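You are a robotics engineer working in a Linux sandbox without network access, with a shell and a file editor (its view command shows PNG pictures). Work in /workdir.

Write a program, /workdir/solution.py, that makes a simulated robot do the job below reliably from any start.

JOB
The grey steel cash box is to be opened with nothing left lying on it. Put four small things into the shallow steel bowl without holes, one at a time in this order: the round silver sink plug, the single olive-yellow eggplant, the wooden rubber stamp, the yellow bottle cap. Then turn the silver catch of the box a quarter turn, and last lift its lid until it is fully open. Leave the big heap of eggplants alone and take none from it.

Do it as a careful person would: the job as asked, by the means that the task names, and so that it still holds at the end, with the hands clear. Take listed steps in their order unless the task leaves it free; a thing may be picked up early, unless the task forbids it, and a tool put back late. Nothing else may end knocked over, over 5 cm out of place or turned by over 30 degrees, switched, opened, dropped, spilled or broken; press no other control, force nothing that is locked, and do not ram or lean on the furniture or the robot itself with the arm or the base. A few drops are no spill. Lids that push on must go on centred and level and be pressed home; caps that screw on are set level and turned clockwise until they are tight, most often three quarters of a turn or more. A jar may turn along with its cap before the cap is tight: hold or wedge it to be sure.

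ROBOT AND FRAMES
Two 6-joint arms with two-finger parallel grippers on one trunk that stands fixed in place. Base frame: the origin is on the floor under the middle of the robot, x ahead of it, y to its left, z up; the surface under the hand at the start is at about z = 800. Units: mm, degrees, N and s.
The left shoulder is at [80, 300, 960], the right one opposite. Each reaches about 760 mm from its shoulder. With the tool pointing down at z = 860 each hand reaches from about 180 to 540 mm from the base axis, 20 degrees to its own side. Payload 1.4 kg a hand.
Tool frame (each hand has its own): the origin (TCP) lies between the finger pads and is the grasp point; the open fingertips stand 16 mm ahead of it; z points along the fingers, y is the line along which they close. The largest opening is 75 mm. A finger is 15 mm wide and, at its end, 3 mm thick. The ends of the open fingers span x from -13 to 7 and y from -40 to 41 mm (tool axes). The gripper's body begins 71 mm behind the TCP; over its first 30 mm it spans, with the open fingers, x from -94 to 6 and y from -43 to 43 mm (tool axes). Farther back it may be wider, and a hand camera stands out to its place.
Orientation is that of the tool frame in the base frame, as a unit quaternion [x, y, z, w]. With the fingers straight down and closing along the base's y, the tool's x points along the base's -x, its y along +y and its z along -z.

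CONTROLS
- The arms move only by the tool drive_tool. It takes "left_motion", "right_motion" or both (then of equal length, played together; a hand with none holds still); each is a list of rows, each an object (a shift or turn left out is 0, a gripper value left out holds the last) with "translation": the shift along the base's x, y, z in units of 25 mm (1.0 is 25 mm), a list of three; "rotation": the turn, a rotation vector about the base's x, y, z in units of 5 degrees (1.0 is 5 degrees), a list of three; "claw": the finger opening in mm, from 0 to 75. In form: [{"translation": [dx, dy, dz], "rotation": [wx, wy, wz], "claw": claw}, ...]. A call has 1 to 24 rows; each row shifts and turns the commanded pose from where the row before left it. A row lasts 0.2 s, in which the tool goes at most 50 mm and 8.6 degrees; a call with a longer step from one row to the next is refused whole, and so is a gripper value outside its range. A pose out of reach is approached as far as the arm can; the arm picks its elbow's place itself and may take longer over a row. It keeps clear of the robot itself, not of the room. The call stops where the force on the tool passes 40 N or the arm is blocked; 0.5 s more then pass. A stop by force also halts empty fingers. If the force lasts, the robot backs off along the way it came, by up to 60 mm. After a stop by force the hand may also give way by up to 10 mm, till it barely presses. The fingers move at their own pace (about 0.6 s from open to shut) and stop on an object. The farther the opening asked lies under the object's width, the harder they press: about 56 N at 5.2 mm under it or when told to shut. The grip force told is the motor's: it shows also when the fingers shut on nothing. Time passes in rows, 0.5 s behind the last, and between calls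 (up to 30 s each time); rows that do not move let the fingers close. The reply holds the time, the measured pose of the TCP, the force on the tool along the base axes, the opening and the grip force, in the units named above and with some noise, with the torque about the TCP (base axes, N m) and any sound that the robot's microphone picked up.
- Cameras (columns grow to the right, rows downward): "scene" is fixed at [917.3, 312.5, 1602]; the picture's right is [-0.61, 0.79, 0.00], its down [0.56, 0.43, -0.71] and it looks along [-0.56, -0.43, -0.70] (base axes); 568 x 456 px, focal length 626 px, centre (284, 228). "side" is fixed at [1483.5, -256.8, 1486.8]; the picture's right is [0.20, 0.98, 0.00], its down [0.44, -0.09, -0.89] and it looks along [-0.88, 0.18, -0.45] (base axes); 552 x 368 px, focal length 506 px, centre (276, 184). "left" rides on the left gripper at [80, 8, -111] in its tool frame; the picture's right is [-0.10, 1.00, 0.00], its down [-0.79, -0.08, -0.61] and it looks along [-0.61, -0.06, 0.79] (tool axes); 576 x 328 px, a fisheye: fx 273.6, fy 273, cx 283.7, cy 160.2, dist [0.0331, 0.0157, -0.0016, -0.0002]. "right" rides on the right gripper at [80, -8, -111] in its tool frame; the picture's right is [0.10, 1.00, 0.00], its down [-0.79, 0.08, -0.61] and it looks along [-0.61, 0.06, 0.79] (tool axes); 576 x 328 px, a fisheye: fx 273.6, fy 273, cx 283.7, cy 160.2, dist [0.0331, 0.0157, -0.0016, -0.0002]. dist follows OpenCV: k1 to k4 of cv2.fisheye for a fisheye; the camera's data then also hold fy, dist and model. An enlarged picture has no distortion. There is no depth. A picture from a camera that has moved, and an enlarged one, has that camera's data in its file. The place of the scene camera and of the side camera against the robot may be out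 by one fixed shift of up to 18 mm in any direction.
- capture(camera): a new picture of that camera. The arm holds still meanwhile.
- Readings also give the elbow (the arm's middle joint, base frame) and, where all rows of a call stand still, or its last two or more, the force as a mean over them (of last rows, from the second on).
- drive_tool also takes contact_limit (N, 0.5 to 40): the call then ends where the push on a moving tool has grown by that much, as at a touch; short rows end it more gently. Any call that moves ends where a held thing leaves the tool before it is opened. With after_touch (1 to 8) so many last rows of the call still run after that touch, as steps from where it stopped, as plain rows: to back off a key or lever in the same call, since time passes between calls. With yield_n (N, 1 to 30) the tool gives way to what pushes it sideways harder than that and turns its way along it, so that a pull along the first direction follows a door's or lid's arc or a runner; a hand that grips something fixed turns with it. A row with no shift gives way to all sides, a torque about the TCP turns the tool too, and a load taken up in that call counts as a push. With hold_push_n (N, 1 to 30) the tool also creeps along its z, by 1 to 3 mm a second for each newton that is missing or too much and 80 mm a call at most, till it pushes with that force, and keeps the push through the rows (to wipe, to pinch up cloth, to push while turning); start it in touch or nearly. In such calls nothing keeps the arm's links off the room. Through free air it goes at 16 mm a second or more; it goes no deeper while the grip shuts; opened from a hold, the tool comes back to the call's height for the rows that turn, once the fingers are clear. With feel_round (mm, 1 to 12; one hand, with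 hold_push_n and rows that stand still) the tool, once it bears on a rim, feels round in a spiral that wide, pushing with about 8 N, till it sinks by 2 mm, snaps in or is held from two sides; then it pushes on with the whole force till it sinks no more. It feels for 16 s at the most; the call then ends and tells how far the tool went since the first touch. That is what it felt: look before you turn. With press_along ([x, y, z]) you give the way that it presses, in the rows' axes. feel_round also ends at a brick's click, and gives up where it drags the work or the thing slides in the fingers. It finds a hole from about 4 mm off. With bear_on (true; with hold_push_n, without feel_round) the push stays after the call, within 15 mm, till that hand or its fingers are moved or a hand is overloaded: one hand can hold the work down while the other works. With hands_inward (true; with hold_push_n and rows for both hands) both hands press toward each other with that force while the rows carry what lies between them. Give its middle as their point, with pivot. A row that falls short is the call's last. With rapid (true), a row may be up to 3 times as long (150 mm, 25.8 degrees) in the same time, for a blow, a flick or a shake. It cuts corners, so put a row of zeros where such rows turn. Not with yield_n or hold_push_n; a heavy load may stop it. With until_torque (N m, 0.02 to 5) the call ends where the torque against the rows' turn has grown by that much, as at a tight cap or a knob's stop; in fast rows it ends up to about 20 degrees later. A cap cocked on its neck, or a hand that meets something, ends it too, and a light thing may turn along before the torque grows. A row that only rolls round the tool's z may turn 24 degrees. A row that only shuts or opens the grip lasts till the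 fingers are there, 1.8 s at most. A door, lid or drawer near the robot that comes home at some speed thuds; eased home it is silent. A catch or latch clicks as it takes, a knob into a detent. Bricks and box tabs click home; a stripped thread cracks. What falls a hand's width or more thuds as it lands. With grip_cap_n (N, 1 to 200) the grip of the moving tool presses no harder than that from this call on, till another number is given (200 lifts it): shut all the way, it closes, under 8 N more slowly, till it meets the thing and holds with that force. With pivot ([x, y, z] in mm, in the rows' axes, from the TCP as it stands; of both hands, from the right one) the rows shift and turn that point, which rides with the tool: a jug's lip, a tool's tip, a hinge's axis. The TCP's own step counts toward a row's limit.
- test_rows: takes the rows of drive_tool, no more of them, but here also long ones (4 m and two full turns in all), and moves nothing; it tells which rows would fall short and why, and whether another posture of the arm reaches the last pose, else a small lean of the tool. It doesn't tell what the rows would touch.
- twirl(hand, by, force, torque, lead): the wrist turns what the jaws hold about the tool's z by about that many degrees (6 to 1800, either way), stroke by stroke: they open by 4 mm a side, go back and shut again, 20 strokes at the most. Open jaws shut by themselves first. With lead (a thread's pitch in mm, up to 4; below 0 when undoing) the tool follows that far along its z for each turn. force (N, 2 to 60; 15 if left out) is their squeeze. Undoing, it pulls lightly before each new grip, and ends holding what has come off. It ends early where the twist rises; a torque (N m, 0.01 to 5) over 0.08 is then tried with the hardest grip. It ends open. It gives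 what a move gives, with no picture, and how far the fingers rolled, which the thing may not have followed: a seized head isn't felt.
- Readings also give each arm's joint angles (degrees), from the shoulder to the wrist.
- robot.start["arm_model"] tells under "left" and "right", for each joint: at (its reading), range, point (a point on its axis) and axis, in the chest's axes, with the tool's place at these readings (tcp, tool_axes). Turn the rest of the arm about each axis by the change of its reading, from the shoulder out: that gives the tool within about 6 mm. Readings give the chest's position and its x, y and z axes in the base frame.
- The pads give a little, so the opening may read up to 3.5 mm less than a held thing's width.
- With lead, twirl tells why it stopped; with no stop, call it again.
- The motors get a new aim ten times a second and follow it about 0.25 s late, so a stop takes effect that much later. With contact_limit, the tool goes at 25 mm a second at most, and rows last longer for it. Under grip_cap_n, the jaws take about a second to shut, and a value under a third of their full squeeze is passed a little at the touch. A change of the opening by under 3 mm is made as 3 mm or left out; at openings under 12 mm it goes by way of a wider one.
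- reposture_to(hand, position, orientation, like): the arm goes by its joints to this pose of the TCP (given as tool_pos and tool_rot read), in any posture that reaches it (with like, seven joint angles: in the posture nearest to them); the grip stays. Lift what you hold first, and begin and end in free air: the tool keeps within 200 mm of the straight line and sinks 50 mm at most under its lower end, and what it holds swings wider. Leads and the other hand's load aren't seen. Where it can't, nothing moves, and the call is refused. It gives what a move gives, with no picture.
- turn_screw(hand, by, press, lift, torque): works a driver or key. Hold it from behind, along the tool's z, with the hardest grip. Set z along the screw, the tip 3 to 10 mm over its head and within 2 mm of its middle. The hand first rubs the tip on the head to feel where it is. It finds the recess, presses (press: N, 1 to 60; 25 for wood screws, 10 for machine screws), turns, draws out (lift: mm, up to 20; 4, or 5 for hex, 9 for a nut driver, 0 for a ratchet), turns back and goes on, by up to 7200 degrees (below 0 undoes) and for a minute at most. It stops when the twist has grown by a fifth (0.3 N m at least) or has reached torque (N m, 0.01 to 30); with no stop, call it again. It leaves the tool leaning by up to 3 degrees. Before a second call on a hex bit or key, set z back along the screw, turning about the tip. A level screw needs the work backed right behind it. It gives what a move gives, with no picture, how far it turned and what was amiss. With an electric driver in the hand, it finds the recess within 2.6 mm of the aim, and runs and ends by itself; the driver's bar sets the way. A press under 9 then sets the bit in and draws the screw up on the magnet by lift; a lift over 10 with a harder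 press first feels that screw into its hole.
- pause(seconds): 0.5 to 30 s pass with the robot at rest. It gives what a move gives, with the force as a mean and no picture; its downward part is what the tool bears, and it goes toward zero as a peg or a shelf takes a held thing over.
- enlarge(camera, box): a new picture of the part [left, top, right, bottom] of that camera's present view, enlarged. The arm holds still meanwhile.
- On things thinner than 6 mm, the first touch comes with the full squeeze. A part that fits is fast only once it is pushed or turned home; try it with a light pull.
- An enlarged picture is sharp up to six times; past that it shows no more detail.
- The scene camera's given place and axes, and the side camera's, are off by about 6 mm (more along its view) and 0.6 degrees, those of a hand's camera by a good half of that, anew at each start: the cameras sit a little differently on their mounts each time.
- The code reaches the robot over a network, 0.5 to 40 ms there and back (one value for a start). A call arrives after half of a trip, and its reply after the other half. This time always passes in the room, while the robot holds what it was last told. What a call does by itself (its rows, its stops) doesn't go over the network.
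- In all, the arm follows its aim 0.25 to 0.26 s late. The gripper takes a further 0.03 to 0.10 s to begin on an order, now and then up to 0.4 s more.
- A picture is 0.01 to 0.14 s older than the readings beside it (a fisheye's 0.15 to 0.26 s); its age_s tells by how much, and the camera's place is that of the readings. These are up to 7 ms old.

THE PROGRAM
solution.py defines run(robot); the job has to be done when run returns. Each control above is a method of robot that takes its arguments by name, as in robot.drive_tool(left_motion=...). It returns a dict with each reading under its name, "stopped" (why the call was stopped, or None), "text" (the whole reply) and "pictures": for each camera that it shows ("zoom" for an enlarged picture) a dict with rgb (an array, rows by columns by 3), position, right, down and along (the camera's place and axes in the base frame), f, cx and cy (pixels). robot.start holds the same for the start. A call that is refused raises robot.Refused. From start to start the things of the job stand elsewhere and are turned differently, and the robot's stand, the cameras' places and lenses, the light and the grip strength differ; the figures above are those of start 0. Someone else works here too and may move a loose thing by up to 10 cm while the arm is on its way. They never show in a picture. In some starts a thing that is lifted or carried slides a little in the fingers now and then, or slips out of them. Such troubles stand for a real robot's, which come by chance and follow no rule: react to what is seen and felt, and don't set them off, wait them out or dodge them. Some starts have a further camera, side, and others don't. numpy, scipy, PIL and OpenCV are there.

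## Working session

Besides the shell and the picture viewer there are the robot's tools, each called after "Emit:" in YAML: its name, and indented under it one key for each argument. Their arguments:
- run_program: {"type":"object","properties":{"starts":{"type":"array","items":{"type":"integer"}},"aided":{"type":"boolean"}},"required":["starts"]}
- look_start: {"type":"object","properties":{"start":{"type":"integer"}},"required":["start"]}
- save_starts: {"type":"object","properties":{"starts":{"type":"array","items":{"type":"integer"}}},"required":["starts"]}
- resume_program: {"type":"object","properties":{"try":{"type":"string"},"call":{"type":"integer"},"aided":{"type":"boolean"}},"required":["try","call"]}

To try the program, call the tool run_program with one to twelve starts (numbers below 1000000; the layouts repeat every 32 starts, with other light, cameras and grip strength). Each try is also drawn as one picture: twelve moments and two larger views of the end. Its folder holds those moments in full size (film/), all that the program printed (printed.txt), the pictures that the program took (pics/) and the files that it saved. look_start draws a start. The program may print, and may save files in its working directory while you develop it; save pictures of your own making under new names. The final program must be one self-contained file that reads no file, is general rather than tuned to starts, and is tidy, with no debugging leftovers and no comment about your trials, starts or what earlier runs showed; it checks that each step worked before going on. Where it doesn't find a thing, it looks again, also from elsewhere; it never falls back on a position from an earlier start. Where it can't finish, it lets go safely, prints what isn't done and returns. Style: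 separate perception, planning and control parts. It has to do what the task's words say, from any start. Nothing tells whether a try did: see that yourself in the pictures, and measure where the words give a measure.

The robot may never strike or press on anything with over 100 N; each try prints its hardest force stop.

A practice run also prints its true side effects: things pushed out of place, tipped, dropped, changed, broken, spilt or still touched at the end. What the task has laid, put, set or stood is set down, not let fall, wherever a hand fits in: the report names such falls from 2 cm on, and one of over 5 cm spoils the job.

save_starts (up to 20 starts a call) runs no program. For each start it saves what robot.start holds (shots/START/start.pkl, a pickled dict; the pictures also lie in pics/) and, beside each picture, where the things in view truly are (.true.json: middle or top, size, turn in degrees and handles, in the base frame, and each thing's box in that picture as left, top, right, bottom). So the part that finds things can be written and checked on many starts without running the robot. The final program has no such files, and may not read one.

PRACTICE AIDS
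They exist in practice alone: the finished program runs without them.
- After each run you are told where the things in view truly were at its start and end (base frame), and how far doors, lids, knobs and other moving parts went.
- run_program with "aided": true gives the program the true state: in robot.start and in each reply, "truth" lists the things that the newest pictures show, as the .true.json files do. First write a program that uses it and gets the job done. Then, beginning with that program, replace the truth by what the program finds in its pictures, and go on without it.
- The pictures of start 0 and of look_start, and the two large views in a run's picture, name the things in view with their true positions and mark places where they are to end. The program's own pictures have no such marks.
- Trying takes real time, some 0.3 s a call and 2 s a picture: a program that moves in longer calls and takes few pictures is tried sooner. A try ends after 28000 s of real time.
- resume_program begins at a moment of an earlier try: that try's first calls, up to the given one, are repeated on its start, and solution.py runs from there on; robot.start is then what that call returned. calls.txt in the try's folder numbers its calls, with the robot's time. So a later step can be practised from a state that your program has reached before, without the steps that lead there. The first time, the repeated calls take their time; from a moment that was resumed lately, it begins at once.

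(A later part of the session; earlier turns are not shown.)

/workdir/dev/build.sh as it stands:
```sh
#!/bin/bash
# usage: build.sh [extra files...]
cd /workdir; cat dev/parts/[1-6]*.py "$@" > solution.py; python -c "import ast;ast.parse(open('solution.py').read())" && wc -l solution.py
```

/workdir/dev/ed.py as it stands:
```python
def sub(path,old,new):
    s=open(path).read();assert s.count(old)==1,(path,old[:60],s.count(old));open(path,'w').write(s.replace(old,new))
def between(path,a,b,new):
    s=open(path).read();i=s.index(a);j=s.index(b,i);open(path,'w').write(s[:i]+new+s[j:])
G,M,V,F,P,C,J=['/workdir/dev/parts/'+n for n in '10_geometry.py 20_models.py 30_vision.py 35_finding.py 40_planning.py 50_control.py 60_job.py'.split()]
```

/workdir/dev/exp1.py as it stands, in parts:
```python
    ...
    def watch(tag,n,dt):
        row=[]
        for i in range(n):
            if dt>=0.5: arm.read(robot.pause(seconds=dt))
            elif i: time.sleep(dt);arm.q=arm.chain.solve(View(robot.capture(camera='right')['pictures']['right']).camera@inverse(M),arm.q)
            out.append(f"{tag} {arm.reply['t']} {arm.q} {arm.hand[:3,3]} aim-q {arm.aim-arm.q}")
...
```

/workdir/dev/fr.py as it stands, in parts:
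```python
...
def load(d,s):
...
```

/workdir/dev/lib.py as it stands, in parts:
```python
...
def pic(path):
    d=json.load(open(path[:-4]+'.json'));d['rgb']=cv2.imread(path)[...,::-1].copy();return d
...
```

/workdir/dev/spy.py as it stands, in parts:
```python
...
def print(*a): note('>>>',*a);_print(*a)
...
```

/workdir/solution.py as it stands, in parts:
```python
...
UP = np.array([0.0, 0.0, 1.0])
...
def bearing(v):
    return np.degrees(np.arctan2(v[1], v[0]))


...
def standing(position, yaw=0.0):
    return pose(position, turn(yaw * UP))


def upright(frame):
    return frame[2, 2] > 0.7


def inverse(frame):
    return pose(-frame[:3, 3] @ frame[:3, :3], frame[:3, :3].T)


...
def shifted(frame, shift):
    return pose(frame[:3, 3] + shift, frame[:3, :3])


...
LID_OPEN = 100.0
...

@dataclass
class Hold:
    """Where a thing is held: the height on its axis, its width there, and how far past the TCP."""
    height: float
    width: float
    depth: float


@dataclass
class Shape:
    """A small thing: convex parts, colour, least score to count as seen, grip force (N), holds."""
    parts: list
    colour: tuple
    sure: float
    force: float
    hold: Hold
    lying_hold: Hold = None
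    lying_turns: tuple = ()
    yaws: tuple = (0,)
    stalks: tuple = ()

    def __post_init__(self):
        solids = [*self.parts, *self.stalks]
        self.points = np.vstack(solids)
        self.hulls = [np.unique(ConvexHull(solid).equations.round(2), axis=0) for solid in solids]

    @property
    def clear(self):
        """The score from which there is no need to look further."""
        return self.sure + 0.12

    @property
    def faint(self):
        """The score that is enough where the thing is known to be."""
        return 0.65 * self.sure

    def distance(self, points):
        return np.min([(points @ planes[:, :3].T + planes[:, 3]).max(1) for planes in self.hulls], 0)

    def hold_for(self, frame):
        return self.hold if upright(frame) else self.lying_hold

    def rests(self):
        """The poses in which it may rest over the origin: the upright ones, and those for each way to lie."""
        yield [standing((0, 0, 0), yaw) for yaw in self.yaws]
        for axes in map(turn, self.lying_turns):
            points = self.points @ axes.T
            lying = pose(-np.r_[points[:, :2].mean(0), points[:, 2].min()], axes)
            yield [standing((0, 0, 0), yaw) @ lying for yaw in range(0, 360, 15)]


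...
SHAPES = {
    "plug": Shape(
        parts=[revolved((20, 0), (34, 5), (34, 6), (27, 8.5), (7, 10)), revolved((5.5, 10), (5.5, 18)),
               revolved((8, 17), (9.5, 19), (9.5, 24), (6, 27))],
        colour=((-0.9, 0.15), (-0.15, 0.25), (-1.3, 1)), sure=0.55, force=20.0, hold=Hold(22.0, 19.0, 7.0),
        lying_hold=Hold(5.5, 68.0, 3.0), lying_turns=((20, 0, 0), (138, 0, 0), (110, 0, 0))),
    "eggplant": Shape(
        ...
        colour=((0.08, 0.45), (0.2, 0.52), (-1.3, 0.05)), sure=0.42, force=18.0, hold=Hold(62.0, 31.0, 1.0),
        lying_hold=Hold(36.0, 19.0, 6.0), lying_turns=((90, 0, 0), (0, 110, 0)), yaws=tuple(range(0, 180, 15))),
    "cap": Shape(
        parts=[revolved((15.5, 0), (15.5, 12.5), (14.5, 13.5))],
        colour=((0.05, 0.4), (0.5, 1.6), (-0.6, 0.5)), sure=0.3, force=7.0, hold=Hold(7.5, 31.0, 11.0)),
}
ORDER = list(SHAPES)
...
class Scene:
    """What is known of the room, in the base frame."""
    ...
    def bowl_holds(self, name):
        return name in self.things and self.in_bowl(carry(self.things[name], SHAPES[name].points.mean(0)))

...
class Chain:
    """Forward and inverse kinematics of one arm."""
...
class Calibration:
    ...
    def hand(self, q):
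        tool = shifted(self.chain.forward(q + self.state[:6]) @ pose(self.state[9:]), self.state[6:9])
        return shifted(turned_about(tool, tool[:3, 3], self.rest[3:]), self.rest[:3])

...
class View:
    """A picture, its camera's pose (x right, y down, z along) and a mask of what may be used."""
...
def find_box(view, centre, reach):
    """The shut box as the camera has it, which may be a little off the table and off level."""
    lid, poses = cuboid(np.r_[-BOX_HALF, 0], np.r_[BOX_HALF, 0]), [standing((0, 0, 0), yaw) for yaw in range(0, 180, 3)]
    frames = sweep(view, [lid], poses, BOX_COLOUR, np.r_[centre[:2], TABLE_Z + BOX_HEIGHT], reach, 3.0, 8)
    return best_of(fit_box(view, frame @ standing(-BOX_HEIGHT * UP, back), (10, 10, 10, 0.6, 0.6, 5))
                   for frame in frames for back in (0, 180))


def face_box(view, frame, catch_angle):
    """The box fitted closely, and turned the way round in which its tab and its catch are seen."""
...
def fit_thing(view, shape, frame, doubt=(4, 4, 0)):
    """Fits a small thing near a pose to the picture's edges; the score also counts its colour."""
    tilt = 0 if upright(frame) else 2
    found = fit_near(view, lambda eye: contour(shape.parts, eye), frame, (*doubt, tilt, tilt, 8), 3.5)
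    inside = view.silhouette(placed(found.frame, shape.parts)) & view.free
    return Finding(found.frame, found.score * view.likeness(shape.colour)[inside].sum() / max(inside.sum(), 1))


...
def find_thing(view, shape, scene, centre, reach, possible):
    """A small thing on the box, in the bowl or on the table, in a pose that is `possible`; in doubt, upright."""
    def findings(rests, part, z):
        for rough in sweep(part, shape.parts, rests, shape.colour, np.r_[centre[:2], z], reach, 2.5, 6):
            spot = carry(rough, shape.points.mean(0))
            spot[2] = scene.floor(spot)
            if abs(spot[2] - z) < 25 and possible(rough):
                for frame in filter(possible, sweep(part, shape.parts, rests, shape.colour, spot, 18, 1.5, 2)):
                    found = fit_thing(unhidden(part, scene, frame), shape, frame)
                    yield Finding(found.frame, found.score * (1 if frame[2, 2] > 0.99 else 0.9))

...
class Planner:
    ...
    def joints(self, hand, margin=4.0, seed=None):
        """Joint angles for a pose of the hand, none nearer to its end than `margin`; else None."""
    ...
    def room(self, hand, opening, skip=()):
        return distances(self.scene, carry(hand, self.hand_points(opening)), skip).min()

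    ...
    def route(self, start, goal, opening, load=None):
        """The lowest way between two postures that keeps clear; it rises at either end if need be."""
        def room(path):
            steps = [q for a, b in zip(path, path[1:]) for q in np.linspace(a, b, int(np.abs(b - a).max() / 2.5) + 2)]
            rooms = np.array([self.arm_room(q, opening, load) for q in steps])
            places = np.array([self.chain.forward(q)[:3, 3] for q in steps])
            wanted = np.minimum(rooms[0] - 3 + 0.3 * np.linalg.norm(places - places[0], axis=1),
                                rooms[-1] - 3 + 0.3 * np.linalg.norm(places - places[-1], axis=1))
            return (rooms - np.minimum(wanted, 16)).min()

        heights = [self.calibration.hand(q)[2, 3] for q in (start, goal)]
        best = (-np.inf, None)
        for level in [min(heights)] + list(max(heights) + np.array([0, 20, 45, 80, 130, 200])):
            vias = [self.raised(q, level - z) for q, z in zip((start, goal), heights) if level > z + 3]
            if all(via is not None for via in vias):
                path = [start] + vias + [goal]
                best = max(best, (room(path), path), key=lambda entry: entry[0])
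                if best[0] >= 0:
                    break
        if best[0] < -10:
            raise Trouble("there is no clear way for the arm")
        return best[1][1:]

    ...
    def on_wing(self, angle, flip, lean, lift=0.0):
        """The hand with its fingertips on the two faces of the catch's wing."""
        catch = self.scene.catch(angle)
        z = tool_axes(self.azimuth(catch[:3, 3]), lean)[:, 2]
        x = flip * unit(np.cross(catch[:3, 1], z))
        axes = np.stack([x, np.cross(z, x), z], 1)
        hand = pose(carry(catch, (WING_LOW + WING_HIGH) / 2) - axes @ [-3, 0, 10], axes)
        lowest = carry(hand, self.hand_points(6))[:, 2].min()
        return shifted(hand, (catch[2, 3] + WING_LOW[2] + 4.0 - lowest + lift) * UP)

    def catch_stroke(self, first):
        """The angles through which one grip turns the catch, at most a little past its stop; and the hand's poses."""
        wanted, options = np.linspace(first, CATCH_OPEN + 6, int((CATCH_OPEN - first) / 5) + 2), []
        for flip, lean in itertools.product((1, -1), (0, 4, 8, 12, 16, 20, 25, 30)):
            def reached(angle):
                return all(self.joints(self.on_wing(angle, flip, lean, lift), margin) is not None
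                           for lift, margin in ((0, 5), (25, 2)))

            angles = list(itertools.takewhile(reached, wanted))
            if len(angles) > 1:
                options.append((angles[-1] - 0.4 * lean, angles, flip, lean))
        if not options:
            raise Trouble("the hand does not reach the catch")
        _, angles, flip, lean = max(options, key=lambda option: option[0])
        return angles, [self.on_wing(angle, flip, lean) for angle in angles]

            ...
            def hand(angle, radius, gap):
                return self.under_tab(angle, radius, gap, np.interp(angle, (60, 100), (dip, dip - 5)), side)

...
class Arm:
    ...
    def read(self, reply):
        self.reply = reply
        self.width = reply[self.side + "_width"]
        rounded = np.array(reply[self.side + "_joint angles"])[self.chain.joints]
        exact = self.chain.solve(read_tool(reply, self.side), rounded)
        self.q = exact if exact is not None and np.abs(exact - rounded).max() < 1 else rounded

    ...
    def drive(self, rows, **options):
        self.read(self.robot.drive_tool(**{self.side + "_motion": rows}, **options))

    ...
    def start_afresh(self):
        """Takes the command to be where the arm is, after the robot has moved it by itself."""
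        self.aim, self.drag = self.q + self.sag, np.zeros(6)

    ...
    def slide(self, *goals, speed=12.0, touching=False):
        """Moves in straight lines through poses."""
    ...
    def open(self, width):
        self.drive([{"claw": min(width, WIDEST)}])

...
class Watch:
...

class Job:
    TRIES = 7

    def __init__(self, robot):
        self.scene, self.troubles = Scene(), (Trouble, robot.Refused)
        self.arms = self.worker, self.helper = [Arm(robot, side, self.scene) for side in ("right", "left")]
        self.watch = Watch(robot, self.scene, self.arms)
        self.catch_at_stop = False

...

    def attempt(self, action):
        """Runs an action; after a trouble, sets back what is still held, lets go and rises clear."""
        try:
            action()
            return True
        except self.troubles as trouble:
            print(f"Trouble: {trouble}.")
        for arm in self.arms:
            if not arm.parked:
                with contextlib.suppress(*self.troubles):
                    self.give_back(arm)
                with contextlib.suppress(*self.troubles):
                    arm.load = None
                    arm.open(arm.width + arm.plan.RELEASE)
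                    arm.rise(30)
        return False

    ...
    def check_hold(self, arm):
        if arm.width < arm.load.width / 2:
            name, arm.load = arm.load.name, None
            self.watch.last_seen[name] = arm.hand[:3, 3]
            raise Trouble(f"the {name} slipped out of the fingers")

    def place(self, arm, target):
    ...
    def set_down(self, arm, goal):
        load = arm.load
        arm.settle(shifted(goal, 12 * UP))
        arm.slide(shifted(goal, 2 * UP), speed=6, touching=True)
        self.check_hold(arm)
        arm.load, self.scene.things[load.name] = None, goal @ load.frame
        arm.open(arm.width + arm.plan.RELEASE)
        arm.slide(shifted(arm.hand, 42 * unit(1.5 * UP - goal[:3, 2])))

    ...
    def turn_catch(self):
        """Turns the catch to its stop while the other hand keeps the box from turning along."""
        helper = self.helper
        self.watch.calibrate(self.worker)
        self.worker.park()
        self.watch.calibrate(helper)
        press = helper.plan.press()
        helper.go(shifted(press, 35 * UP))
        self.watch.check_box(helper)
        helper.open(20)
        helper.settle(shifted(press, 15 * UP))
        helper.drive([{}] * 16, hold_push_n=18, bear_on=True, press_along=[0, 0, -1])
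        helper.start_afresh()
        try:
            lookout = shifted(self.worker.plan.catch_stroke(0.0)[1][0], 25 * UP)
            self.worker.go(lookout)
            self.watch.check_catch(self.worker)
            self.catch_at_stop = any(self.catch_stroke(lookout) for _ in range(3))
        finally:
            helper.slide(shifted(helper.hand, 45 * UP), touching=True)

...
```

```bash
cd /workdir; cat > /tmp/e.py <<'EOF'
exec(open('/workdir/dev/ed.py').read())
# --- leaning poses
sub(G,'return frame[2, 2] > 0.7','return frame[2, 2] > 0.98')
sub(M,'    lying_turns: tuple = ()','    tilts: tuple = ()')
sub(M,'return self.hold if upright(frame) else self.lying_hold','return self.lying_hold if self.lying_hold and frame[2, 2] < 0.5 else self.hold')
sub(M,'the upright ones, and those for each way to lie."""','the upright ones, and those for each tilt."""')
sub(M,'map(turn, self.lying_turns)','map(turn, self.tilts)')
sub(M,'lying_turns=((20, 0, 0), (138, 0, 0), (110, 0, 0))),','tilts=((20, 0, 0), (45, 0, 0), (138, 0, 0), (110, 0, 0))),')
sub(M,'''lying_turns=((90, 0, 0), (0, 110, 0)), yaws=tuple(range(0, 180, 15))),''','''tilts=((90, 0, 0), (0, 110, 0), (72, 0, 0), (108, 0, 0)),
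        yaws=tuple(range(0, 180, 15))),''')
sub(M,'''hold=Hold(7.5, 31.0, 11.0)),''','''hold=Hold(7.5, 31.0, 11.0),
        tilts=((40, 0, 0),)),''')
sub(F,'tilt = 0 if upright(frame) else 2','tilt = 0 if upright(frame) else 4')
sub(F,'(1 if frame[2, 2] > 0.99 else 0.9)','(1 if upright(frame) else 0.9)')
# --- low carry
sub(P,'''            if all(via is not None for via in vias):
                path = [start] + vias + [goal]
                best = max(best, (room(path), path), key=lambda entry: entry[0])
                if best[0] >= 0:
                    break
''','''            if all(via is not None for via in vias):
                sloping = [[start, vias[0], goal]] if load and len(vias) == 2 else []
                for path in sloping + [[start, *vias, goal]]:
                    best = max(best, (room(path), path), key=lambda entry: entry[0])
                    if best[0] >= 0:
                        return path[1:]
''')
sub(P,'''it rises at either end if need be."""''','''it rises at either end if need be.

        A load is brought down as early as there is room for that.
        """''')
# --- catch
sub(P,'WING_LOW[2] + 4.0 - lowest','WING_LOW[2] + 3.0 - lowest')
sub(P,'''                options.append((angles[-1] - 0.4 * lean, angles, flip, lean))
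''','''                bend = self.joints(self.on_wing(first, flip, lean, 25), 2)[Chain.ELBOW]
                options.append((angles[-1] - 0.4 * lean - 0.8 * max(0, 44 - bend), angles, flip, lean))
''')
# --- helper
sub(C,'''    @property
    def parked(self):''','''    def bear_down(self, force):
        self.drive([{}] * 16, hold_push_n=force, bear_on=True, press_along=[0, 0, -1])

    def lift_off(self, height):
        """Rises from a push. That leaves the command far below the hand, so it goes by the readings."""
        level = self.hand[2, 3] + height
        for _ in range(5):
            missing = level - self.hand[2, 3]
            if missing < 10:
                break
            self.drive([{"translation": [0, 0, missing / 25 / 6]}] * 6 + self.STILL)
        self.start_afresh()

    @property
    def parked(self):''')
sub(J,'''        helper.drive([{}] * 16, hold_push_n=18, bear_on=True, press_along=[0, 0, -1])
        helper.start_afresh()
        try:
''','''        try:
            helper.bear_down(18)
''')
sub(J,'helper.slide(shifted(helper.hand, 45 * UP), touching=True)','helper.lift_off(45)')
# --- steps
between(J,'class Job:','    def attempt(self','''@dataclass
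class Step:
    """A part of the job; the later ones go on without it only if it is not `needed`."""
    title: str
    action: object
    tries: int = 7
    needed: bool = True


class Job:
    def __init__(self, robot):
        self.scene, self.troubles = Scene(), (Trouble, robot.Refused)
        self.arms = self.worker, self.helper = [Arm(robot, side, self.scene) for side in ("right", "left")]
        self.watch = Watch(robot, self.scene, self.arms)
        self.fallen, self.catch_at_stop = set(), False

    def steps_left(self):
        steps = []
        for name in ORDER:
            move = functools.partial(self.put_in_bowl, name)
            if not self.scene.bowl_holds(name):
                steps.append(Step(f"put the {name} in the bowl", move))
            elif name in self.fallen:
                steps.append(Step(f"set down the {name} that fell into the bowl", move, tries=4, needed=False))
        if not self.catch_at_stop:
            steps.append(Step("turn the catch", self.turn_catch))
        if self.scene.lid_angle < LID_OPEN - 3:
            steps.append(Step("open the lid", self.open_lid))
        return steps

    def run(self):
        tried, steps = collections.Counter(), self.steps_left()
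        while any(self.attempt(self.watch.survey) for _ in range(3)):
            steps = self.steps_left()
            step = next((step for step in steps if step.needed or tried[step.title] < step.tries), None)
            if step is None or tried[step.title] == step.tries:
                break
            tried[step.title] += 1
            self.attempt(step.action)
        print("Not done: " + "; ".join(step.title for step in steps) + "." if steps else "The job is done.")

''')
sub(J,'''            self.watch.last_seen[name] = arm.hand[:3, 3]
''','''            self.watch.last_seen[name] = arm.hand[:3, 3]
            self.fallen.add(name)
''')
sub(J,'''        arm.load, self.scene.things[load.name] = None, goal @ load.frame
''','''        arm.load, self.scene.things[load.name] = None, goal @ load.frame
        self.fallen.discard(load.name)
''')
EOF
python /tmp/e.py; dev/build.sh; awk 'length>120{print FILENAME": "FNR": "length}' dev/parts/*.py; python /tmp/unused.py; cp dev/final_v1.py solution.py
cat > /tmp/r2.py <<'EOF'
exec(open('/workdir/dev/lib.py').read())
D='/workdir/runs/021_start2033/pics/'
def show(x): return f'{np.round(x.frame[:3,3],1)} axis {x.frame[:3,2].round(2).tolist()} tilt {np.degrees(np.arccos(min(1,x.frame[2,2]))):.1f} s {x.score:.2f}'
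r=find_box(View(pic(D+'007_scene.png')),Watch.WORK_MIDDLE,Watch.WORK_REACH);b=face_box(View(pic(D+'008_zoom.png')),r.frame,0).frame
level=standing(np.r_[b[:2,3],800],bearing(b[:3,0]));C=level@inverse(b)
sc=Scene(box=level,bowl=np.array([611.3,-272,800.]))
for n in ('049_zoom','091_zoom','132_zoom'):
    v=View(pic(D+n+'.png'));v.camera=C@v.camera;t=time.time()
    print(n,show(find_thing(v,SHAPES['plug'],sc,np.array([575,-175,800.]),130,lambda f:True)),time.time()-t)
EOF
python /tmp/r2.py
```

```text
1777 solution.py
never loaded ['_', '__init__', '__post_init__']
undefined set()
049_zoom [ 589.7 -199.5  825.2] axis [0.17, -0.69, 0.71] tilt 44.9 s 0.57 5.718303680419922
091_zoom [ 591.5 -196.5  825.2] axis [0.2, -0.6, 0.77] tilt 39.3 s 0.60 5.557549476623535
132_zoom [ 591.8 -199.   825.2] axis [0.19, -0.68, 0.71] tilt 45.2 s 0.59 5.369255781173706
```

```bash
cd /workdir; ls dev dev/parts; cat dev/build.sh; cat dev/parts/50_*.py
```

```text
dev:
aided.py
build.sh
calls.py
cam0.py
col.py
ed.py
edge0.py
exp1.py
exp2.py
f1.py
f2.py
f3.py
f_drop.py
final_v1.py
fr.py
kin0.py
lib.py
meas.py
mkdata.py
mont.py
ov.py
parts
parts_old1
parts_old2
parts_old3
parts_old4
parts_v1
resume.py
shp.py
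spy.py
stats.py
t1.py
t2.py
t3.py
ta.py
table.py
table2.py
tb.py
tb2.py
th.py
tl.py
tmove.py
tn.py
tp.py
tp2.py
tt.py

dev/parts:
10_geometry.py
20_models.py
30_vision.py
35_finding.py
40_planning.py
50_control.py
60_job.py
#!/bin/bash
# usage: build.sh [extra files...]
cd /workdir; cat dev/parts/[1-6]*.py "$@" > solution.py; python -c "import ast;ast.parse(open('solution.py').read())" && wc -l solution.py


# ======================================================================================
# Control, part 1: one arm, driven through joint angles to poses of its true hand.
# ======================================================================================

class Arm:
    ROWS_A_CALL = 24
    STILL = [{}] * 3
    # How far each joint trails its command, and the least step that is worth asking of it.
    FRICTION = np.array([0.22, 0.55, 0.5, 0.42, 0.28, 0.3])
    LEAST_STEP = np.array([0.1, 0.15, 0.2, 0.2, 0.2, 0.5])

    def __init__(self, robot, side, scene):
        self.robot, self.side = robot, side
        self.chain = Chain(robot.start["arm_model"][side], np.array(robot.start["chest position"]))
        self.calibration = Calibration(self.chain)
        self.plan = Planner(self.calibration, scene)
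        self.read(robot.start)
        self.aim = self.q.copy()
        self.drag, self.sag = np.zeros(6), np.zeros(6)
        self.load = None
        self.parking = None

    def read(self, reply):
        self.reply = reply
        self.width = reply[self.side + "_width"]
        rounded = np.array(reply[self.side + "_joint angles"])[self.chain.joints]
        exact = self.chain.solve(read_tool(reply, self.side), rounded)
        self.q = exact if exact is not None and np.abs(exact - rounded).max() < 1 else rounded

    @property
    def hand(self):
        return self.calibration.hand(self.q)

    def drive(self, rows, **options):
        self.read(self.robot.drive_tool(**{self.side + "_motion": rows}, **options))

    def rows_along(self, path, speed):
        """Rows of at most `speed` mm that take the command along joint angles, easing in and out."""
        poses = [self.chain.forward(q) for q in path]
        lengths = [max(np.linalg.norm(b[:3, 3] - a[:3, 3]), 5 * np.linalg.norm(turn_between(a, b)), 1e-3)
                   for a, b in zip(poses, poses[1:])]
        along = np.r_[0, np.cumsum(lengths)]
        count = int(along[-1] / speed) + (3 if along[-1] > speed else 1)
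        pace = np.minimum(np.minimum(np.arange(1, count + 1), np.arange(count, 0, -1)), 3)
        marks = np.r_[0, np.cumsum(pace)] / pace.sum() * along[-1]
        stops = np.array([np.interp(marks, along, joint) for joint in np.array(path).T]).T
        poses = [self.chain.forward(q) for q in stops]
        return stops[1:], [{"translation": ((b[:3, 3] - a[:3, 3]) / 25).tolist(),
                            "rotation": (turn_between(a, b) / 5).tolist()} for a, b in zip(poses, poses[1:])]

    def command(self, aims, speed):
        stops, rows = self.rows_along(aims, speed)
        rows += self.STILL
        for first in range(0, len(rows), self.ROWS_A_CALL):
            self.drive(rows[first:first + self.ROWS_A_CALL])
            if self.reply["stopped"] or "out of reach" in self.reply["text"]:
                self.start_afresh()
                raise Trouble(f"the {self.side} arm stopped short: {self.reply['stopped'] or 'out of reach'}")
        self.aim = stops[-1]

    def start_afresh(self):
        """Takes the command to be where the arm is, after the robot has moved it by itself."""
        self.aim, self.drag = self.q + self.sag, np.zeros(6)

    def follow(self, path, speed, touching=False):
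        """Moves through joint angles, leading each joint by its friction and its sag."""
        aims, drag, last = [self.aim], self.drag, self.q
        for goal in path:
            for q in np.linspace(last, goal, int(np.abs(goal - last).max() / 3) + 2)[1:]:
                drag = np.clip(drag + (q - last) / 0.08, -1, 1)
                aims.append(np.clip(q + self.sag + self.FRICTION * drag, *self.chain.stops.T))
                last = q
        self.command(aims, speed)
        self.drag = drag
        if not touching:
            self.sag = np.clip(self.aim - self.q - self.FRICTION * drag, -3, 3)

    def slide(self, *goals, speed=12.0, touching=False):
        """Moves in straight lines through poses."""
        path = [self.q]
        for start, goal in zip((self.hand, *goals), goals):
            length, angle = np.linalg.norm(goal[:3, 3] - start[:3, 3]), np.linalg.norm(turn_between(start, goal))
            count = int(max(length / 12, angle / 5)) + 1
            for share in np.arange(1, count + 1) / count:
                path.append(self.calibration.solve(blend(start, goal, share), path[-1]))
                if path[-1] is None or self.chain.margin(path[-1]) < -4:
                    raise Trouble(f"a pose is out of the {self.side} arm's reach")
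        self.follow(path[1:], speed, touching)

    def settle(self, goal):
        """Goes slowly to a pose and works off what the soft joints leave; it doesn't push on what is in its way."""
        sag = self.sag
        self.slide(goal, speed=6)
        weight, damping = np.array([1, 1, 1.3, 1.2, 1.2, 1.2]), np.diag(np.array([1, 2, 1.5, 0.5, 0.5, 0.3]) ** 2)
        for _ in range(3):
            error = np.r_[goal[:3, 3] - self.hand[:3, 3], turn_between(self.hand, goal)]
            if np.linalg.norm(error[:3]) < 1.5:
                break
            jacobian, used, before = self.chain.jacobian(self.q)[1] * weight[:, None], np.ones(6, bool), self.q
            for _ in range(3):
                slopes = jacobian * used
                step = np.linalg.solve(slopes.T @ slopes + damping, slopes.T @ (error * weight))
                used = np.abs(step) > self.LEAST_STEP
            lead = used * (step + 0.6 * self.FRICTION * (np.sign(step) - self.drag))
            self.command([self.aim, self.aim + lead], 6)
            moved = self.q - before
            stuck = np.clip(self.drag + (lead - moved) / self.FRICTION, -1, 1)
            self.drag = np.where(np.abs(moved) > 0.08, np.sign(moved), stuck)
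            self.sag = self.aim - self.q - self.FRICTION * self.drag
            if np.linalg.norm(goal[:3, 3] - self.hand[:3, 3]) > max(5, 0.7 * np.linalg.norm(error[:3])):
                self.sag = sag
                return self.follow([self.q], 6, touching=True)

    def travel(self, q):
        self.follow(self.plan.route(self.q, q, self.width, self.load), 20 if self.load else 30)

    def go(self, hand):
        q = self.plan.joints(hand, 1)
        if q is None:
            raise Trouble(f"a pose is out of the {self.side} arm's reach")
        self.travel(q)

    def rise(self, height):
        higher = self.plan.raised(self.q, height)
        if higher is not None:
            self.follow([higher], 12)

    def bear_down(self, force):
        self.drive([{}] * 16, hold_push_n=force, bear_on=True, press_along=[0, 0, -1])

    def lift_off(self, height):
        """Rises from a push. That leaves the command far below the hand, so it goes by the readings."""
        level = self.hand[2, 3] + height
        for _ in range(5):
            missing = level - self.hand[2, 3]
            if missing < 10:
                break
            self.drive([{"translation": [0, 0, missing / 25 / 6]}] * 6 + self.STILL)
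        self.start_afresh()

    @property
    def parked(self):
        return self.parking is not None and np.abs(self.q - self.parking).max() < 5

    def park(self):
        """Swings the arm up and out to its own side, clear of the things and of the cameras' view."""
        if self.parking is None:
            self.slide(shifted(self.hand, [-40, 0, 90]), speed=25)
            outward = np.sign(self.chain.points[0, 1] * self.chain.axes[0, 2])
            self.parking = self.q + [45 * outward, 0, 0, 0, 0, 0]
            self.follow([self.parking], 35)
        elif not self.parked:
            self.travel(self.parking)

    def come_to_rest(self):
        for _ in range(4):
            before = self.hand[:3, 3]
            self.drive(self.STILL)
            if np.linalg.norm(self.hand[:3, 3] - before) < 0.6:
                break

    def open(self, width):
        self.drive([{"claw": min(width, WIDEST)}])

    def grip(self, force):
        self.drive([{"claw": 0.0}, {}, {}], grip_cap_n=force)
```

```bash
cd /workdir; cat dev/parts/60_job.py
```

```text
# ======================================================================================
# Control, part 2: looking. The arms carry their cameras about, and the scene is kept true.
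# ======================================================================================

class Watch:
    WORK_MIDDLE, WORK_REACH = np.array([480.0, -50.0, TABLE_Z]), 340.0
    BOX_FOUND, BOX_UNMOVED, BOWL_SURE = 0.48, 0.6, 0.5

    def __init__(self, robot, scene, arms):
        self.scene, self.arms, self.cameras = scene, arms, Cameras(robot)
        self.last_seen, self.doubted = {}, {}

    def park(self):
        for arm in self.arms:
            arm.park()

    def survey(self):
        """Brings the scene up to date with the arms out of the way; what has left its place is sought."""
        scene = self.scene
        self.park()
        if scene.lid_angle > 0:
            self.measure_lid()
        if scene.lid_angle > 0:
            return
        views, lost = self.locate(), {}
        for name, frame in list(scene.things.items()):
            found = best_of(fit_thing(self.apart_from(unhidden(view, scene, frame), name), SHAPES[name], frame)
                            for view in views)
            if found.score > SHAPES[name].sure + 0.08:
                scene.things[name] = found.frame
            else:
                lost[name] = scene.bowl_holds(name), scene.things.pop(name)
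                self.last_seen[name] = frame[:3, 3]
        for name in ("stamp", "cap", "eggplant", "plug"):
            in_bowl, frame = lost.get(name, (False, None))
            if name not in scene.things and not self.seek(name, in_bowl) and in_bowl:
                scene.things[name] = frame      # It lies under the others.
        self.park()

    def locate(self):
        """Finds the box and the bowl where they were, else anew; gives enlarged pictures of both."""
        scene, cameras = self.scene, self.cameras
        if scene.bowl is not None:
            views = self.close_ups()
            box, bowl = fit_box(self.apart_from(views[0]), scene.box), fit_bowl(views[1], scene.bowl)
            if box.score > self.BOX_UNMOVED and bowl.score > self.BOWL_SURE:
                scene.box = box.frame
                scene.move_bowl(bowl.frame[:3, 3])
                return views
        for name in cameras.fixed:
            cameras.choose(name)
            rough = find_box(cameras.whole(), self.WORK_MIDDLE, self.WORK_REACH).frame
            box = face_box(cameras.zoom(rough[:3, 3] + 50 * UP, 150), rough, scene.catch_angle)
            if box.score > self.BOX_FOUND:
                scene.box = cameras.level_by(box.frame)
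                for arm in self.arms:
                    arm.calibration.forget()
                rough = find_bowl(cameras.whole(), self.WORK_MIDDLE, self.WORK_REACH).frame
                bowl = fit_bowl(cameras.zoom(rough[:3, 3] + 25 * UP, 130), rough[:3, 3])
                if bowl.score > self.BOWL_SURE:
                    scene.move_bowl(bowl.frame[:3, 3])
                    return self.close_ups()
        raise Trouble("no fixed camera shows the box and the bowl")

    def close_ups(self):
        zoom = self.cameras.zoom
        return zoom(self.scene.box[:3, 3] + 50 * UP, 150), zoom(self.scene.bowl + 25 * UP, 130)

    def measure_lid(self):
        view = self.cameras.zoom(self.scene.box[:3, 3] + 100 * UP, 200)
        body = fit_open_box(view, self.scene)
        if body.score > 0.4:
            self.scene.box = body.frame
        angle, _ = find_lid_angle(view, self.scene.box)
        self.scene.lid_angle = angle if angle > 5 else 0.0

    def apart_from(self, view, name=None):
        """A view without the small things, all but the one named."""
        return view.without([part for other, frame in self.scene.things.items() if other != name
                             for part in placed(frame, SHAPES[other].parts)])

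    def seek(self, name, in_bowl):
        """Looks for a thing round its last place, then wherever else it may have got to, till it is clearly seen."""
        scene, shape, best = self.scene, SHAPES[name], Finding()
        last = self.last_seen.get(name, scene.box[:3, 3])
        changes = self.cameras.changes() if name in self.last_seen else None

        def possible(frame):
            return changes is None or self.suspect(changes, carry(frame, shape.points), not in_bowl).mean() > 0.3

        places = [] if in_bowl or changes is None else self.places_to_seek(changes, last)
        for view, centre in itertools.chain(self.views_of([last]), self.views_of(places)):
            best = best_of([best, find_thing(self.apart_from(view, name), shape, scene, centre, 130, possible)])
            if best.score > shape.clear:
                break
        if best.score > 0.8 * shape.sure:
            scene.things[name] = best.frame
        return name in scene.things

    def suspect(self, changes, points, or_hidden):
        """Where the fixed camera's picture has changed; if asked, also on the box and behind it or the bowl."""
        pixels, cover = changes.project(points), copy.copy(changes)
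        cover.free = changes.silhouette([*placed(self.scene.box, BOX_PARTS + LID_PARTS), BOWL_PART + self.scene.bowl])
        return changes.shows(pixels) | or_hidden & cover.shows(pixels) & ~self.scene.in_bowl(points)

    def places_to_seek(self, changes, last):
        points = self.WORK_MIDDLE + np.array([(x, y, 0) for x in range(-200, 201, 12) for y in range(-400, 421, 12)])
        points[:, 2] = self.scene.floor(points) + 10
        points = points[self.suspect(changes, points, True)]
        return points[best_apart(-np.linalg.norm(points - last, axis=1), points[:, :2], 110, 9)]

    def views_of(self, centres):
        """Pictures of some places: from the fixed camera, and then from above with the nearer hand's."""
        self.park()
        for centre in centres:
            yield self.cameras.zoom(np.r_[centre[:2], TABLE_Z + 40], 170), centre
        for centre in centres:
            arm, other = sorted(self.arms, key=lambda arm: np.linalg.norm(arm.chain.points[0] - centre))
            other.park()
            self.calibrate(arm)
            for hand in itertools.islice(arm.plan.lookouts(np.r_[centre[:2], self.scene.floor(centre)], 19, 270), 2):
                arm.go(hand)
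                yield self.look(arm)[0], centre

    def look(self, arm):
        """A picture from the hand, and whether the shut box is in it, which then corrects the hand's pose."""
        arm.come_to_rest()
        view, mount = self.cameras.from_hand(arm.side, arm.hand, arm.width), self.cameras.mounts[arm.side]
        doubt = arm.calibration.doubt(arm.q)
        fit = sight_box(view, arm.hand, mount, self.scene.box, doubt)
        sighted = fit.hits > 25 and fit.share > 0.45 and fit.values @ np.linalg.solve(doubt, fit.values) < 60
        if sighted:
            arm.calibration.learn(arm.q, nudged(arm.hand, fit.values), fit.information)
            view.camera = arm.hand @ mount
        return view, sighted

    def calibrate(self, arm):
        """Opens the hand, and shows the box to its camera till it is known where the hand truly is."""
        if arm.width < WIDEST - 2:
            arm.open(WIDEST)
        for hand in arm.plan.lookouts(carry(self.scene.box, BOX_HEIGHT * UP), 36, 275):
            if arm.calibration.sights >= 2:
                break
            arm.go(hand)
            self.look(arm)
        if arm.calibration.sights < 2:
            arm.calibration.forget()
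            raise Trouble(f"the {arm.side} hand's camera does not see the box where it should be")

    def doubt(self, name, place):
        """Asks for a new survey, unless one has already borne out this place."""
        if np.linalg.norm(self.doubted.get(name, np.inf) - place) > 5:
            self.doubted[name] = place
            raise Trouble(f"the {name} is not seen where it was")

    def check_box(self, arm):
        view, sighted = self.look(arm)
        if not sighted:
            self.doubt("box", self.scene.box[:3, 3])
        return view

    def check_things(self, arm, name):
        """Makes sure that a thing and its neighbours are in their places; gives how far it lies off its own."""
        view, offset = self.look(arm)[0], np.zeros(3)
        for each, frame in self.scene.things.items():
            shape, part = SHAPES[each], self.apart_from(unhidden(view, self.scene, frame), each)
            in_sight = part.shows(part.project(carry(frame, shape.points))).mean() > 0.7
            if each == name or in_sight and not self.scene.bowl_holds(each):
                found = fit_thing(part, shape, frame, (4, 4, 1.5))
                if found.score < 0.9 * shape.sure:
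                    self.doubt(each, frame[:3, 3])
                if each == name and found.score > shape.faint:
                    middle = shape.hold_for(frame).height * UP
                    offset = least_shift(carry(frame, middle), view.eye, carry(found.frame, middle))
        return offset

    def check_bowl(self, arm):
        """Over the bowl: how far it lies off its place, and how far the load has slid down in the fingers."""
        shape, hanging, bowl = SHAPES[arm.load.name], arm.hand @ arm.load.frame, self.scene.bowl
        view = self.cameras.from_hand(arm.side, arm.hand, arm.width)
        held = fit_thing(view, shape, hanging, (1, 1, 6))
        slid = np.clip(hanging[2, 3] - held.frame[2, 3], 0, 20) if held.score > shape.faint else 0.0
        view = view.without(placed(hanging, shape.parts), 6)
        found = fit_bowl(view, bowl, (6, 6, 4, 1, 1, 0))
        if found.score < self.BOWL_SURE:
            found = fit_bowl(view, find_bowl(view, bowl, 140).frame[:3, 3], (6, 6, 4, 1, 1, 0))
        if found.score < self.BOWL_SURE:
            self.doubt("bowl", bowl)
            return np.zeros(3), slid
        return np.clip(found.frame[:3, 3] - bowl, (-200, -200, -5), (200, 200, 8)), slid

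    def check_catch(self, arm):
        angle, score = find_catch_angle(self.check_box(arm), self.scene.box)
        if score < 0.4:
            raise Trouble("the catch is not seen where it was")
        self.scene.catch_angle = min(angle, CATCH_OPEN)


# ======================================================================================
# Control, part 3: the job. Before each step a survey tells what is still to be done.
# ======================================================================================

@dataclass
class Step:
    """A part of the job; the later ones go on without it only if it is not `needed`."""
    title: str
    action: object
    tries: int = 7
    needed: bool = True


class Job:
    def __init__(self, robot):
        self.scene, self.troubles = Scene(), (Trouble, robot.Refused)
        self.arms = self.worker, self.helper = [Arm(robot, side, self.scene) for side in ("right", "left")]
        self.watch = Watch(robot, self.scene, self.arms)
        self.fallen, self.catch_at_stop = set(), False

    def steps_left(self):
        steps = []
        for name in ORDER:
            move = functools.partial(self.put_in_bowl, name)
            if not self.scene.bowl_holds(name):
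                steps.append(Step(f"put the {name} in the bowl", move))
            elif name in self.fallen:
                steps.append(Step(f"set down the {name} that fell into the bowl", move, tries=4, needed=False))
        if not self.catch_at_stop:
            steps.append(Step("turn the catch", self.turn_catch))
        if self.scene.lid_angle < LID_OPEN - 3:
            steps.append(Step("open the lid", self.open_lid))
        return steps

    def run(self):
        tried, steps = collections.Counter(), self.steps_left()
        while any(self.attempt(self.watch.survey) for _ in range(3)):
            steps = self.steps_left()
            step = next((step for step in steps if step.needed or tried[step.title] < step.tries), None)
            if step is None or tried[step.title] == step.tries:
                break
            tried[step.title] += 1
            self.attempt(step.action)
        print("Not done: " + "; ".join(step.title for step in steps) + "." if steps else "The job is done.")

    def attempt(self, action):
        """Runs an action; after a trouble, sets back what is still held, lets go and rises clear."""
        try:
            action()
            return True
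        except self.troubles as trouble:
            print(f"Trouble: {trouble}.")
        for arm in self.arms:
            if not arm.parked:
                with contextlib.suppress(*self.troubles):
                    self.give_back(arm)
                with contextlib.suppress(*self.troubles):
                    arm.load = None
                    arm.open(arm.width + arm.plan.RELEASE)
                    arm.rise(30)
        return False

    # ---- The four small things -------------------------------------------------------

    def put_in_bowl(self, name):
        """Moves a thing to the bowl; one that can't go there at once is first set on the box."""
        if name not in self.scene.things:
            raise Trouble(f"the {name} is not to be seen")
        bowl, box = self.scene.bowl, self.scene.box[:3, 3]
        for arm, other, target in ((*self.arms, bowl), (*self.arms[::-1], box), (*self.arms, box)):
            other.park()
            self.watch.calibrate(arm)
            grasp = arm.plan.grasp(name, target)
            if grasp:
                self.pick(arm, name, grasp)
                return self.place(arm, target)
        raise Trouble(f"no hand has a way to take the {name}")

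    def pick(self, arm, name, grasp):
        shape, frame = SHAPES[name], self.scene.things[name]
        arm.go(grasp.hover)
        offset = self.watch.check_things(arm, name)
        hand = shifted(grasp.hand, offset)
        arm.open(grasp.opening)
        arm.slide(blend(hand, shifted(grasp.hover, offset), 0.25))
        arm.settle(hand)
        arm.grip(shape.force)
        if not -11 < arm.width - shape.hold_for(frame).width < 8:
            raise Trouble(f"the fingers closed to {arm.width:.0f} mm, which is not on the {name}")
        arm.load = Load(name, inverse(arm.hand) @ shifted(self.scene.things.pop(name), offset), arm.width, arm.hand)
        arm.slide(arm.plan.lift(arm.hand, arm.load))

    def check_hold(self, arm):
        if arm.width < arm.load.width / 2:
            name, arm.load = arm.load.name, None
            self.watch.last_seen[name] = arm.hand[:3, 3]
            self.fallen.add(name)
            raise Trouble(f"the {name} slipped out of the fingers")

    def place(self, arm, target):
        """Carries the load to its target, follows the bowl if that has been moved, and sets the load down."""
        for _ in range(3):
            self.check_hold(arm)
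            goal = arm.plan.placing(arm.load, target)
            if goal is None:
                break
            arm.go(shifted(goal, 45 * UP))
            arm.come_to_rest()
            self.check_hold(arm)
            offset, slid = self.watch.check_bowl(arm) if self.scene.in_bowl(target) else (np.zeros(3), 0)
            if np.linalg.norm(offset[:2]) < 12:
                return self.set_down(arm, shifted(goal, offset + slid * UP))
            self.scene.move_bowl(target + offset)
            target = self.scene.bowl
        raise Trouble(f"there is no way to set the {arm.load.name} down")

    def set_down(self, arm, goal):
        load = arm.load
        arm.settle(shifted(goal, 12 * UP))
        arm.slide(shifted(goal, 2 * UP), speed=6, touching=True)
        self.check_hold(arm)
        arm.load, self.scene.things[load.name] = None, goal @ load.frame
        self.fallen.discard(load.name)
        arm.open(arm.width + arm.plan.RELEASE)
        arm.slide(shifted(arm.hand, 42 * unit(1.5 * UP - goal[:3, 2])))

    def give_back(self, arm):
        """Sets a thing that is still held back where it was taken."""
        if arm.load:
            arm.come_to_rest()
            self.check_hold(arm)
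            arm.go(shifted(arm.load.origin, 28 * UP))
            self.set_down(arm, arm.load.origin)

    # ---- The catch and the lid -------------------------------------------------------

    def turn_catch(self):
        """Turns the catch to its stop while the other hand keeps the box from turning along."""
        helper = self.helper
        self.watch.calibrate(self.worker)
        self.worker.park()
        self.watch.calibrate(helper)
        press = helper.plan.press()
        helper.go(shifted(press, 35 * UP))
        self.watch.check_box(helper)
        helper.open(20)
        helper.settle(shifted(press, 15 * UP))
        try:
            helper.bear_down(18)
            lookout = shifted(self.worker.plan.catch_stroke(0.0)[1][0], 25 * UP)
            self.worker.go(lookout)
            self.watch.check_catch(self.worker)
            self.catch_at_stop = any(self.catch_stroke(lookout) for _ in range(3))
        finally:
            helper.lift_off(45)

    def catch_stroke(self, lookout):
        """Turns the catch as far as the wrist allows; True once it has been brought to its stop."""
        arm = self.worker
        angles, hands = arm.plan.catch_stroke(self.scene.catch_angle)
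        arm.go(shifted(hands[0], 25 * UP))
        if self.scene.catch_angle > 10:
            self.watch.look(arm)
        arm.open(24)
        arm.slide(shifted(hands[0], 10 * UP))
        arm.settle(hands[0])
        arm.grip(30)
        if not 1.5 < arm.width < 14:
            raise Trouble(f"the fingers closed to {arm.width:.0f} mm, which is not on the catch")
        arm.slide(*hands[1:], speed=12, touching=True)
        self.scene.catch_angle = min(angles[-1], CATCH_OPEN)
        arm.open(26)
        arm.slide(shifted(arm.hand, 14 * UP))
        arm.rise(15)
        arm.open(WIDEST)
        arm.go(lookout)
        self.watch.check_catch(arm)
        return angles[-1] > CATCH_OPEN + 4 and self.scene.catch_angle > CATCH_OPEN - 5

    def open_lid(self):
        """Swings the lid up to its stop with one finger under its tab."""
        arm, shut = self.worker, self.scene.lid_angle == 0
        if shut:
            self.watch.calibrate(arm)
        arm.open(WIDEST)
        approach, swing = arm.plan.lid_stroke()
        arm.go(approach[0])
        if shut:
            self.watch.check_box(arm)
        arm.slide(approach[1])
        arm.settle(approach[2])
        try:
            arm.slide(*swing, speed=9, touching=True)
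        finally:
            self.scene.lid_angle = LID_OPEN
            arm.slide(shifted(arm.hand, -60 * arm.hand[:3, 2]))


def run(robot):
    Job(robot).run()
```

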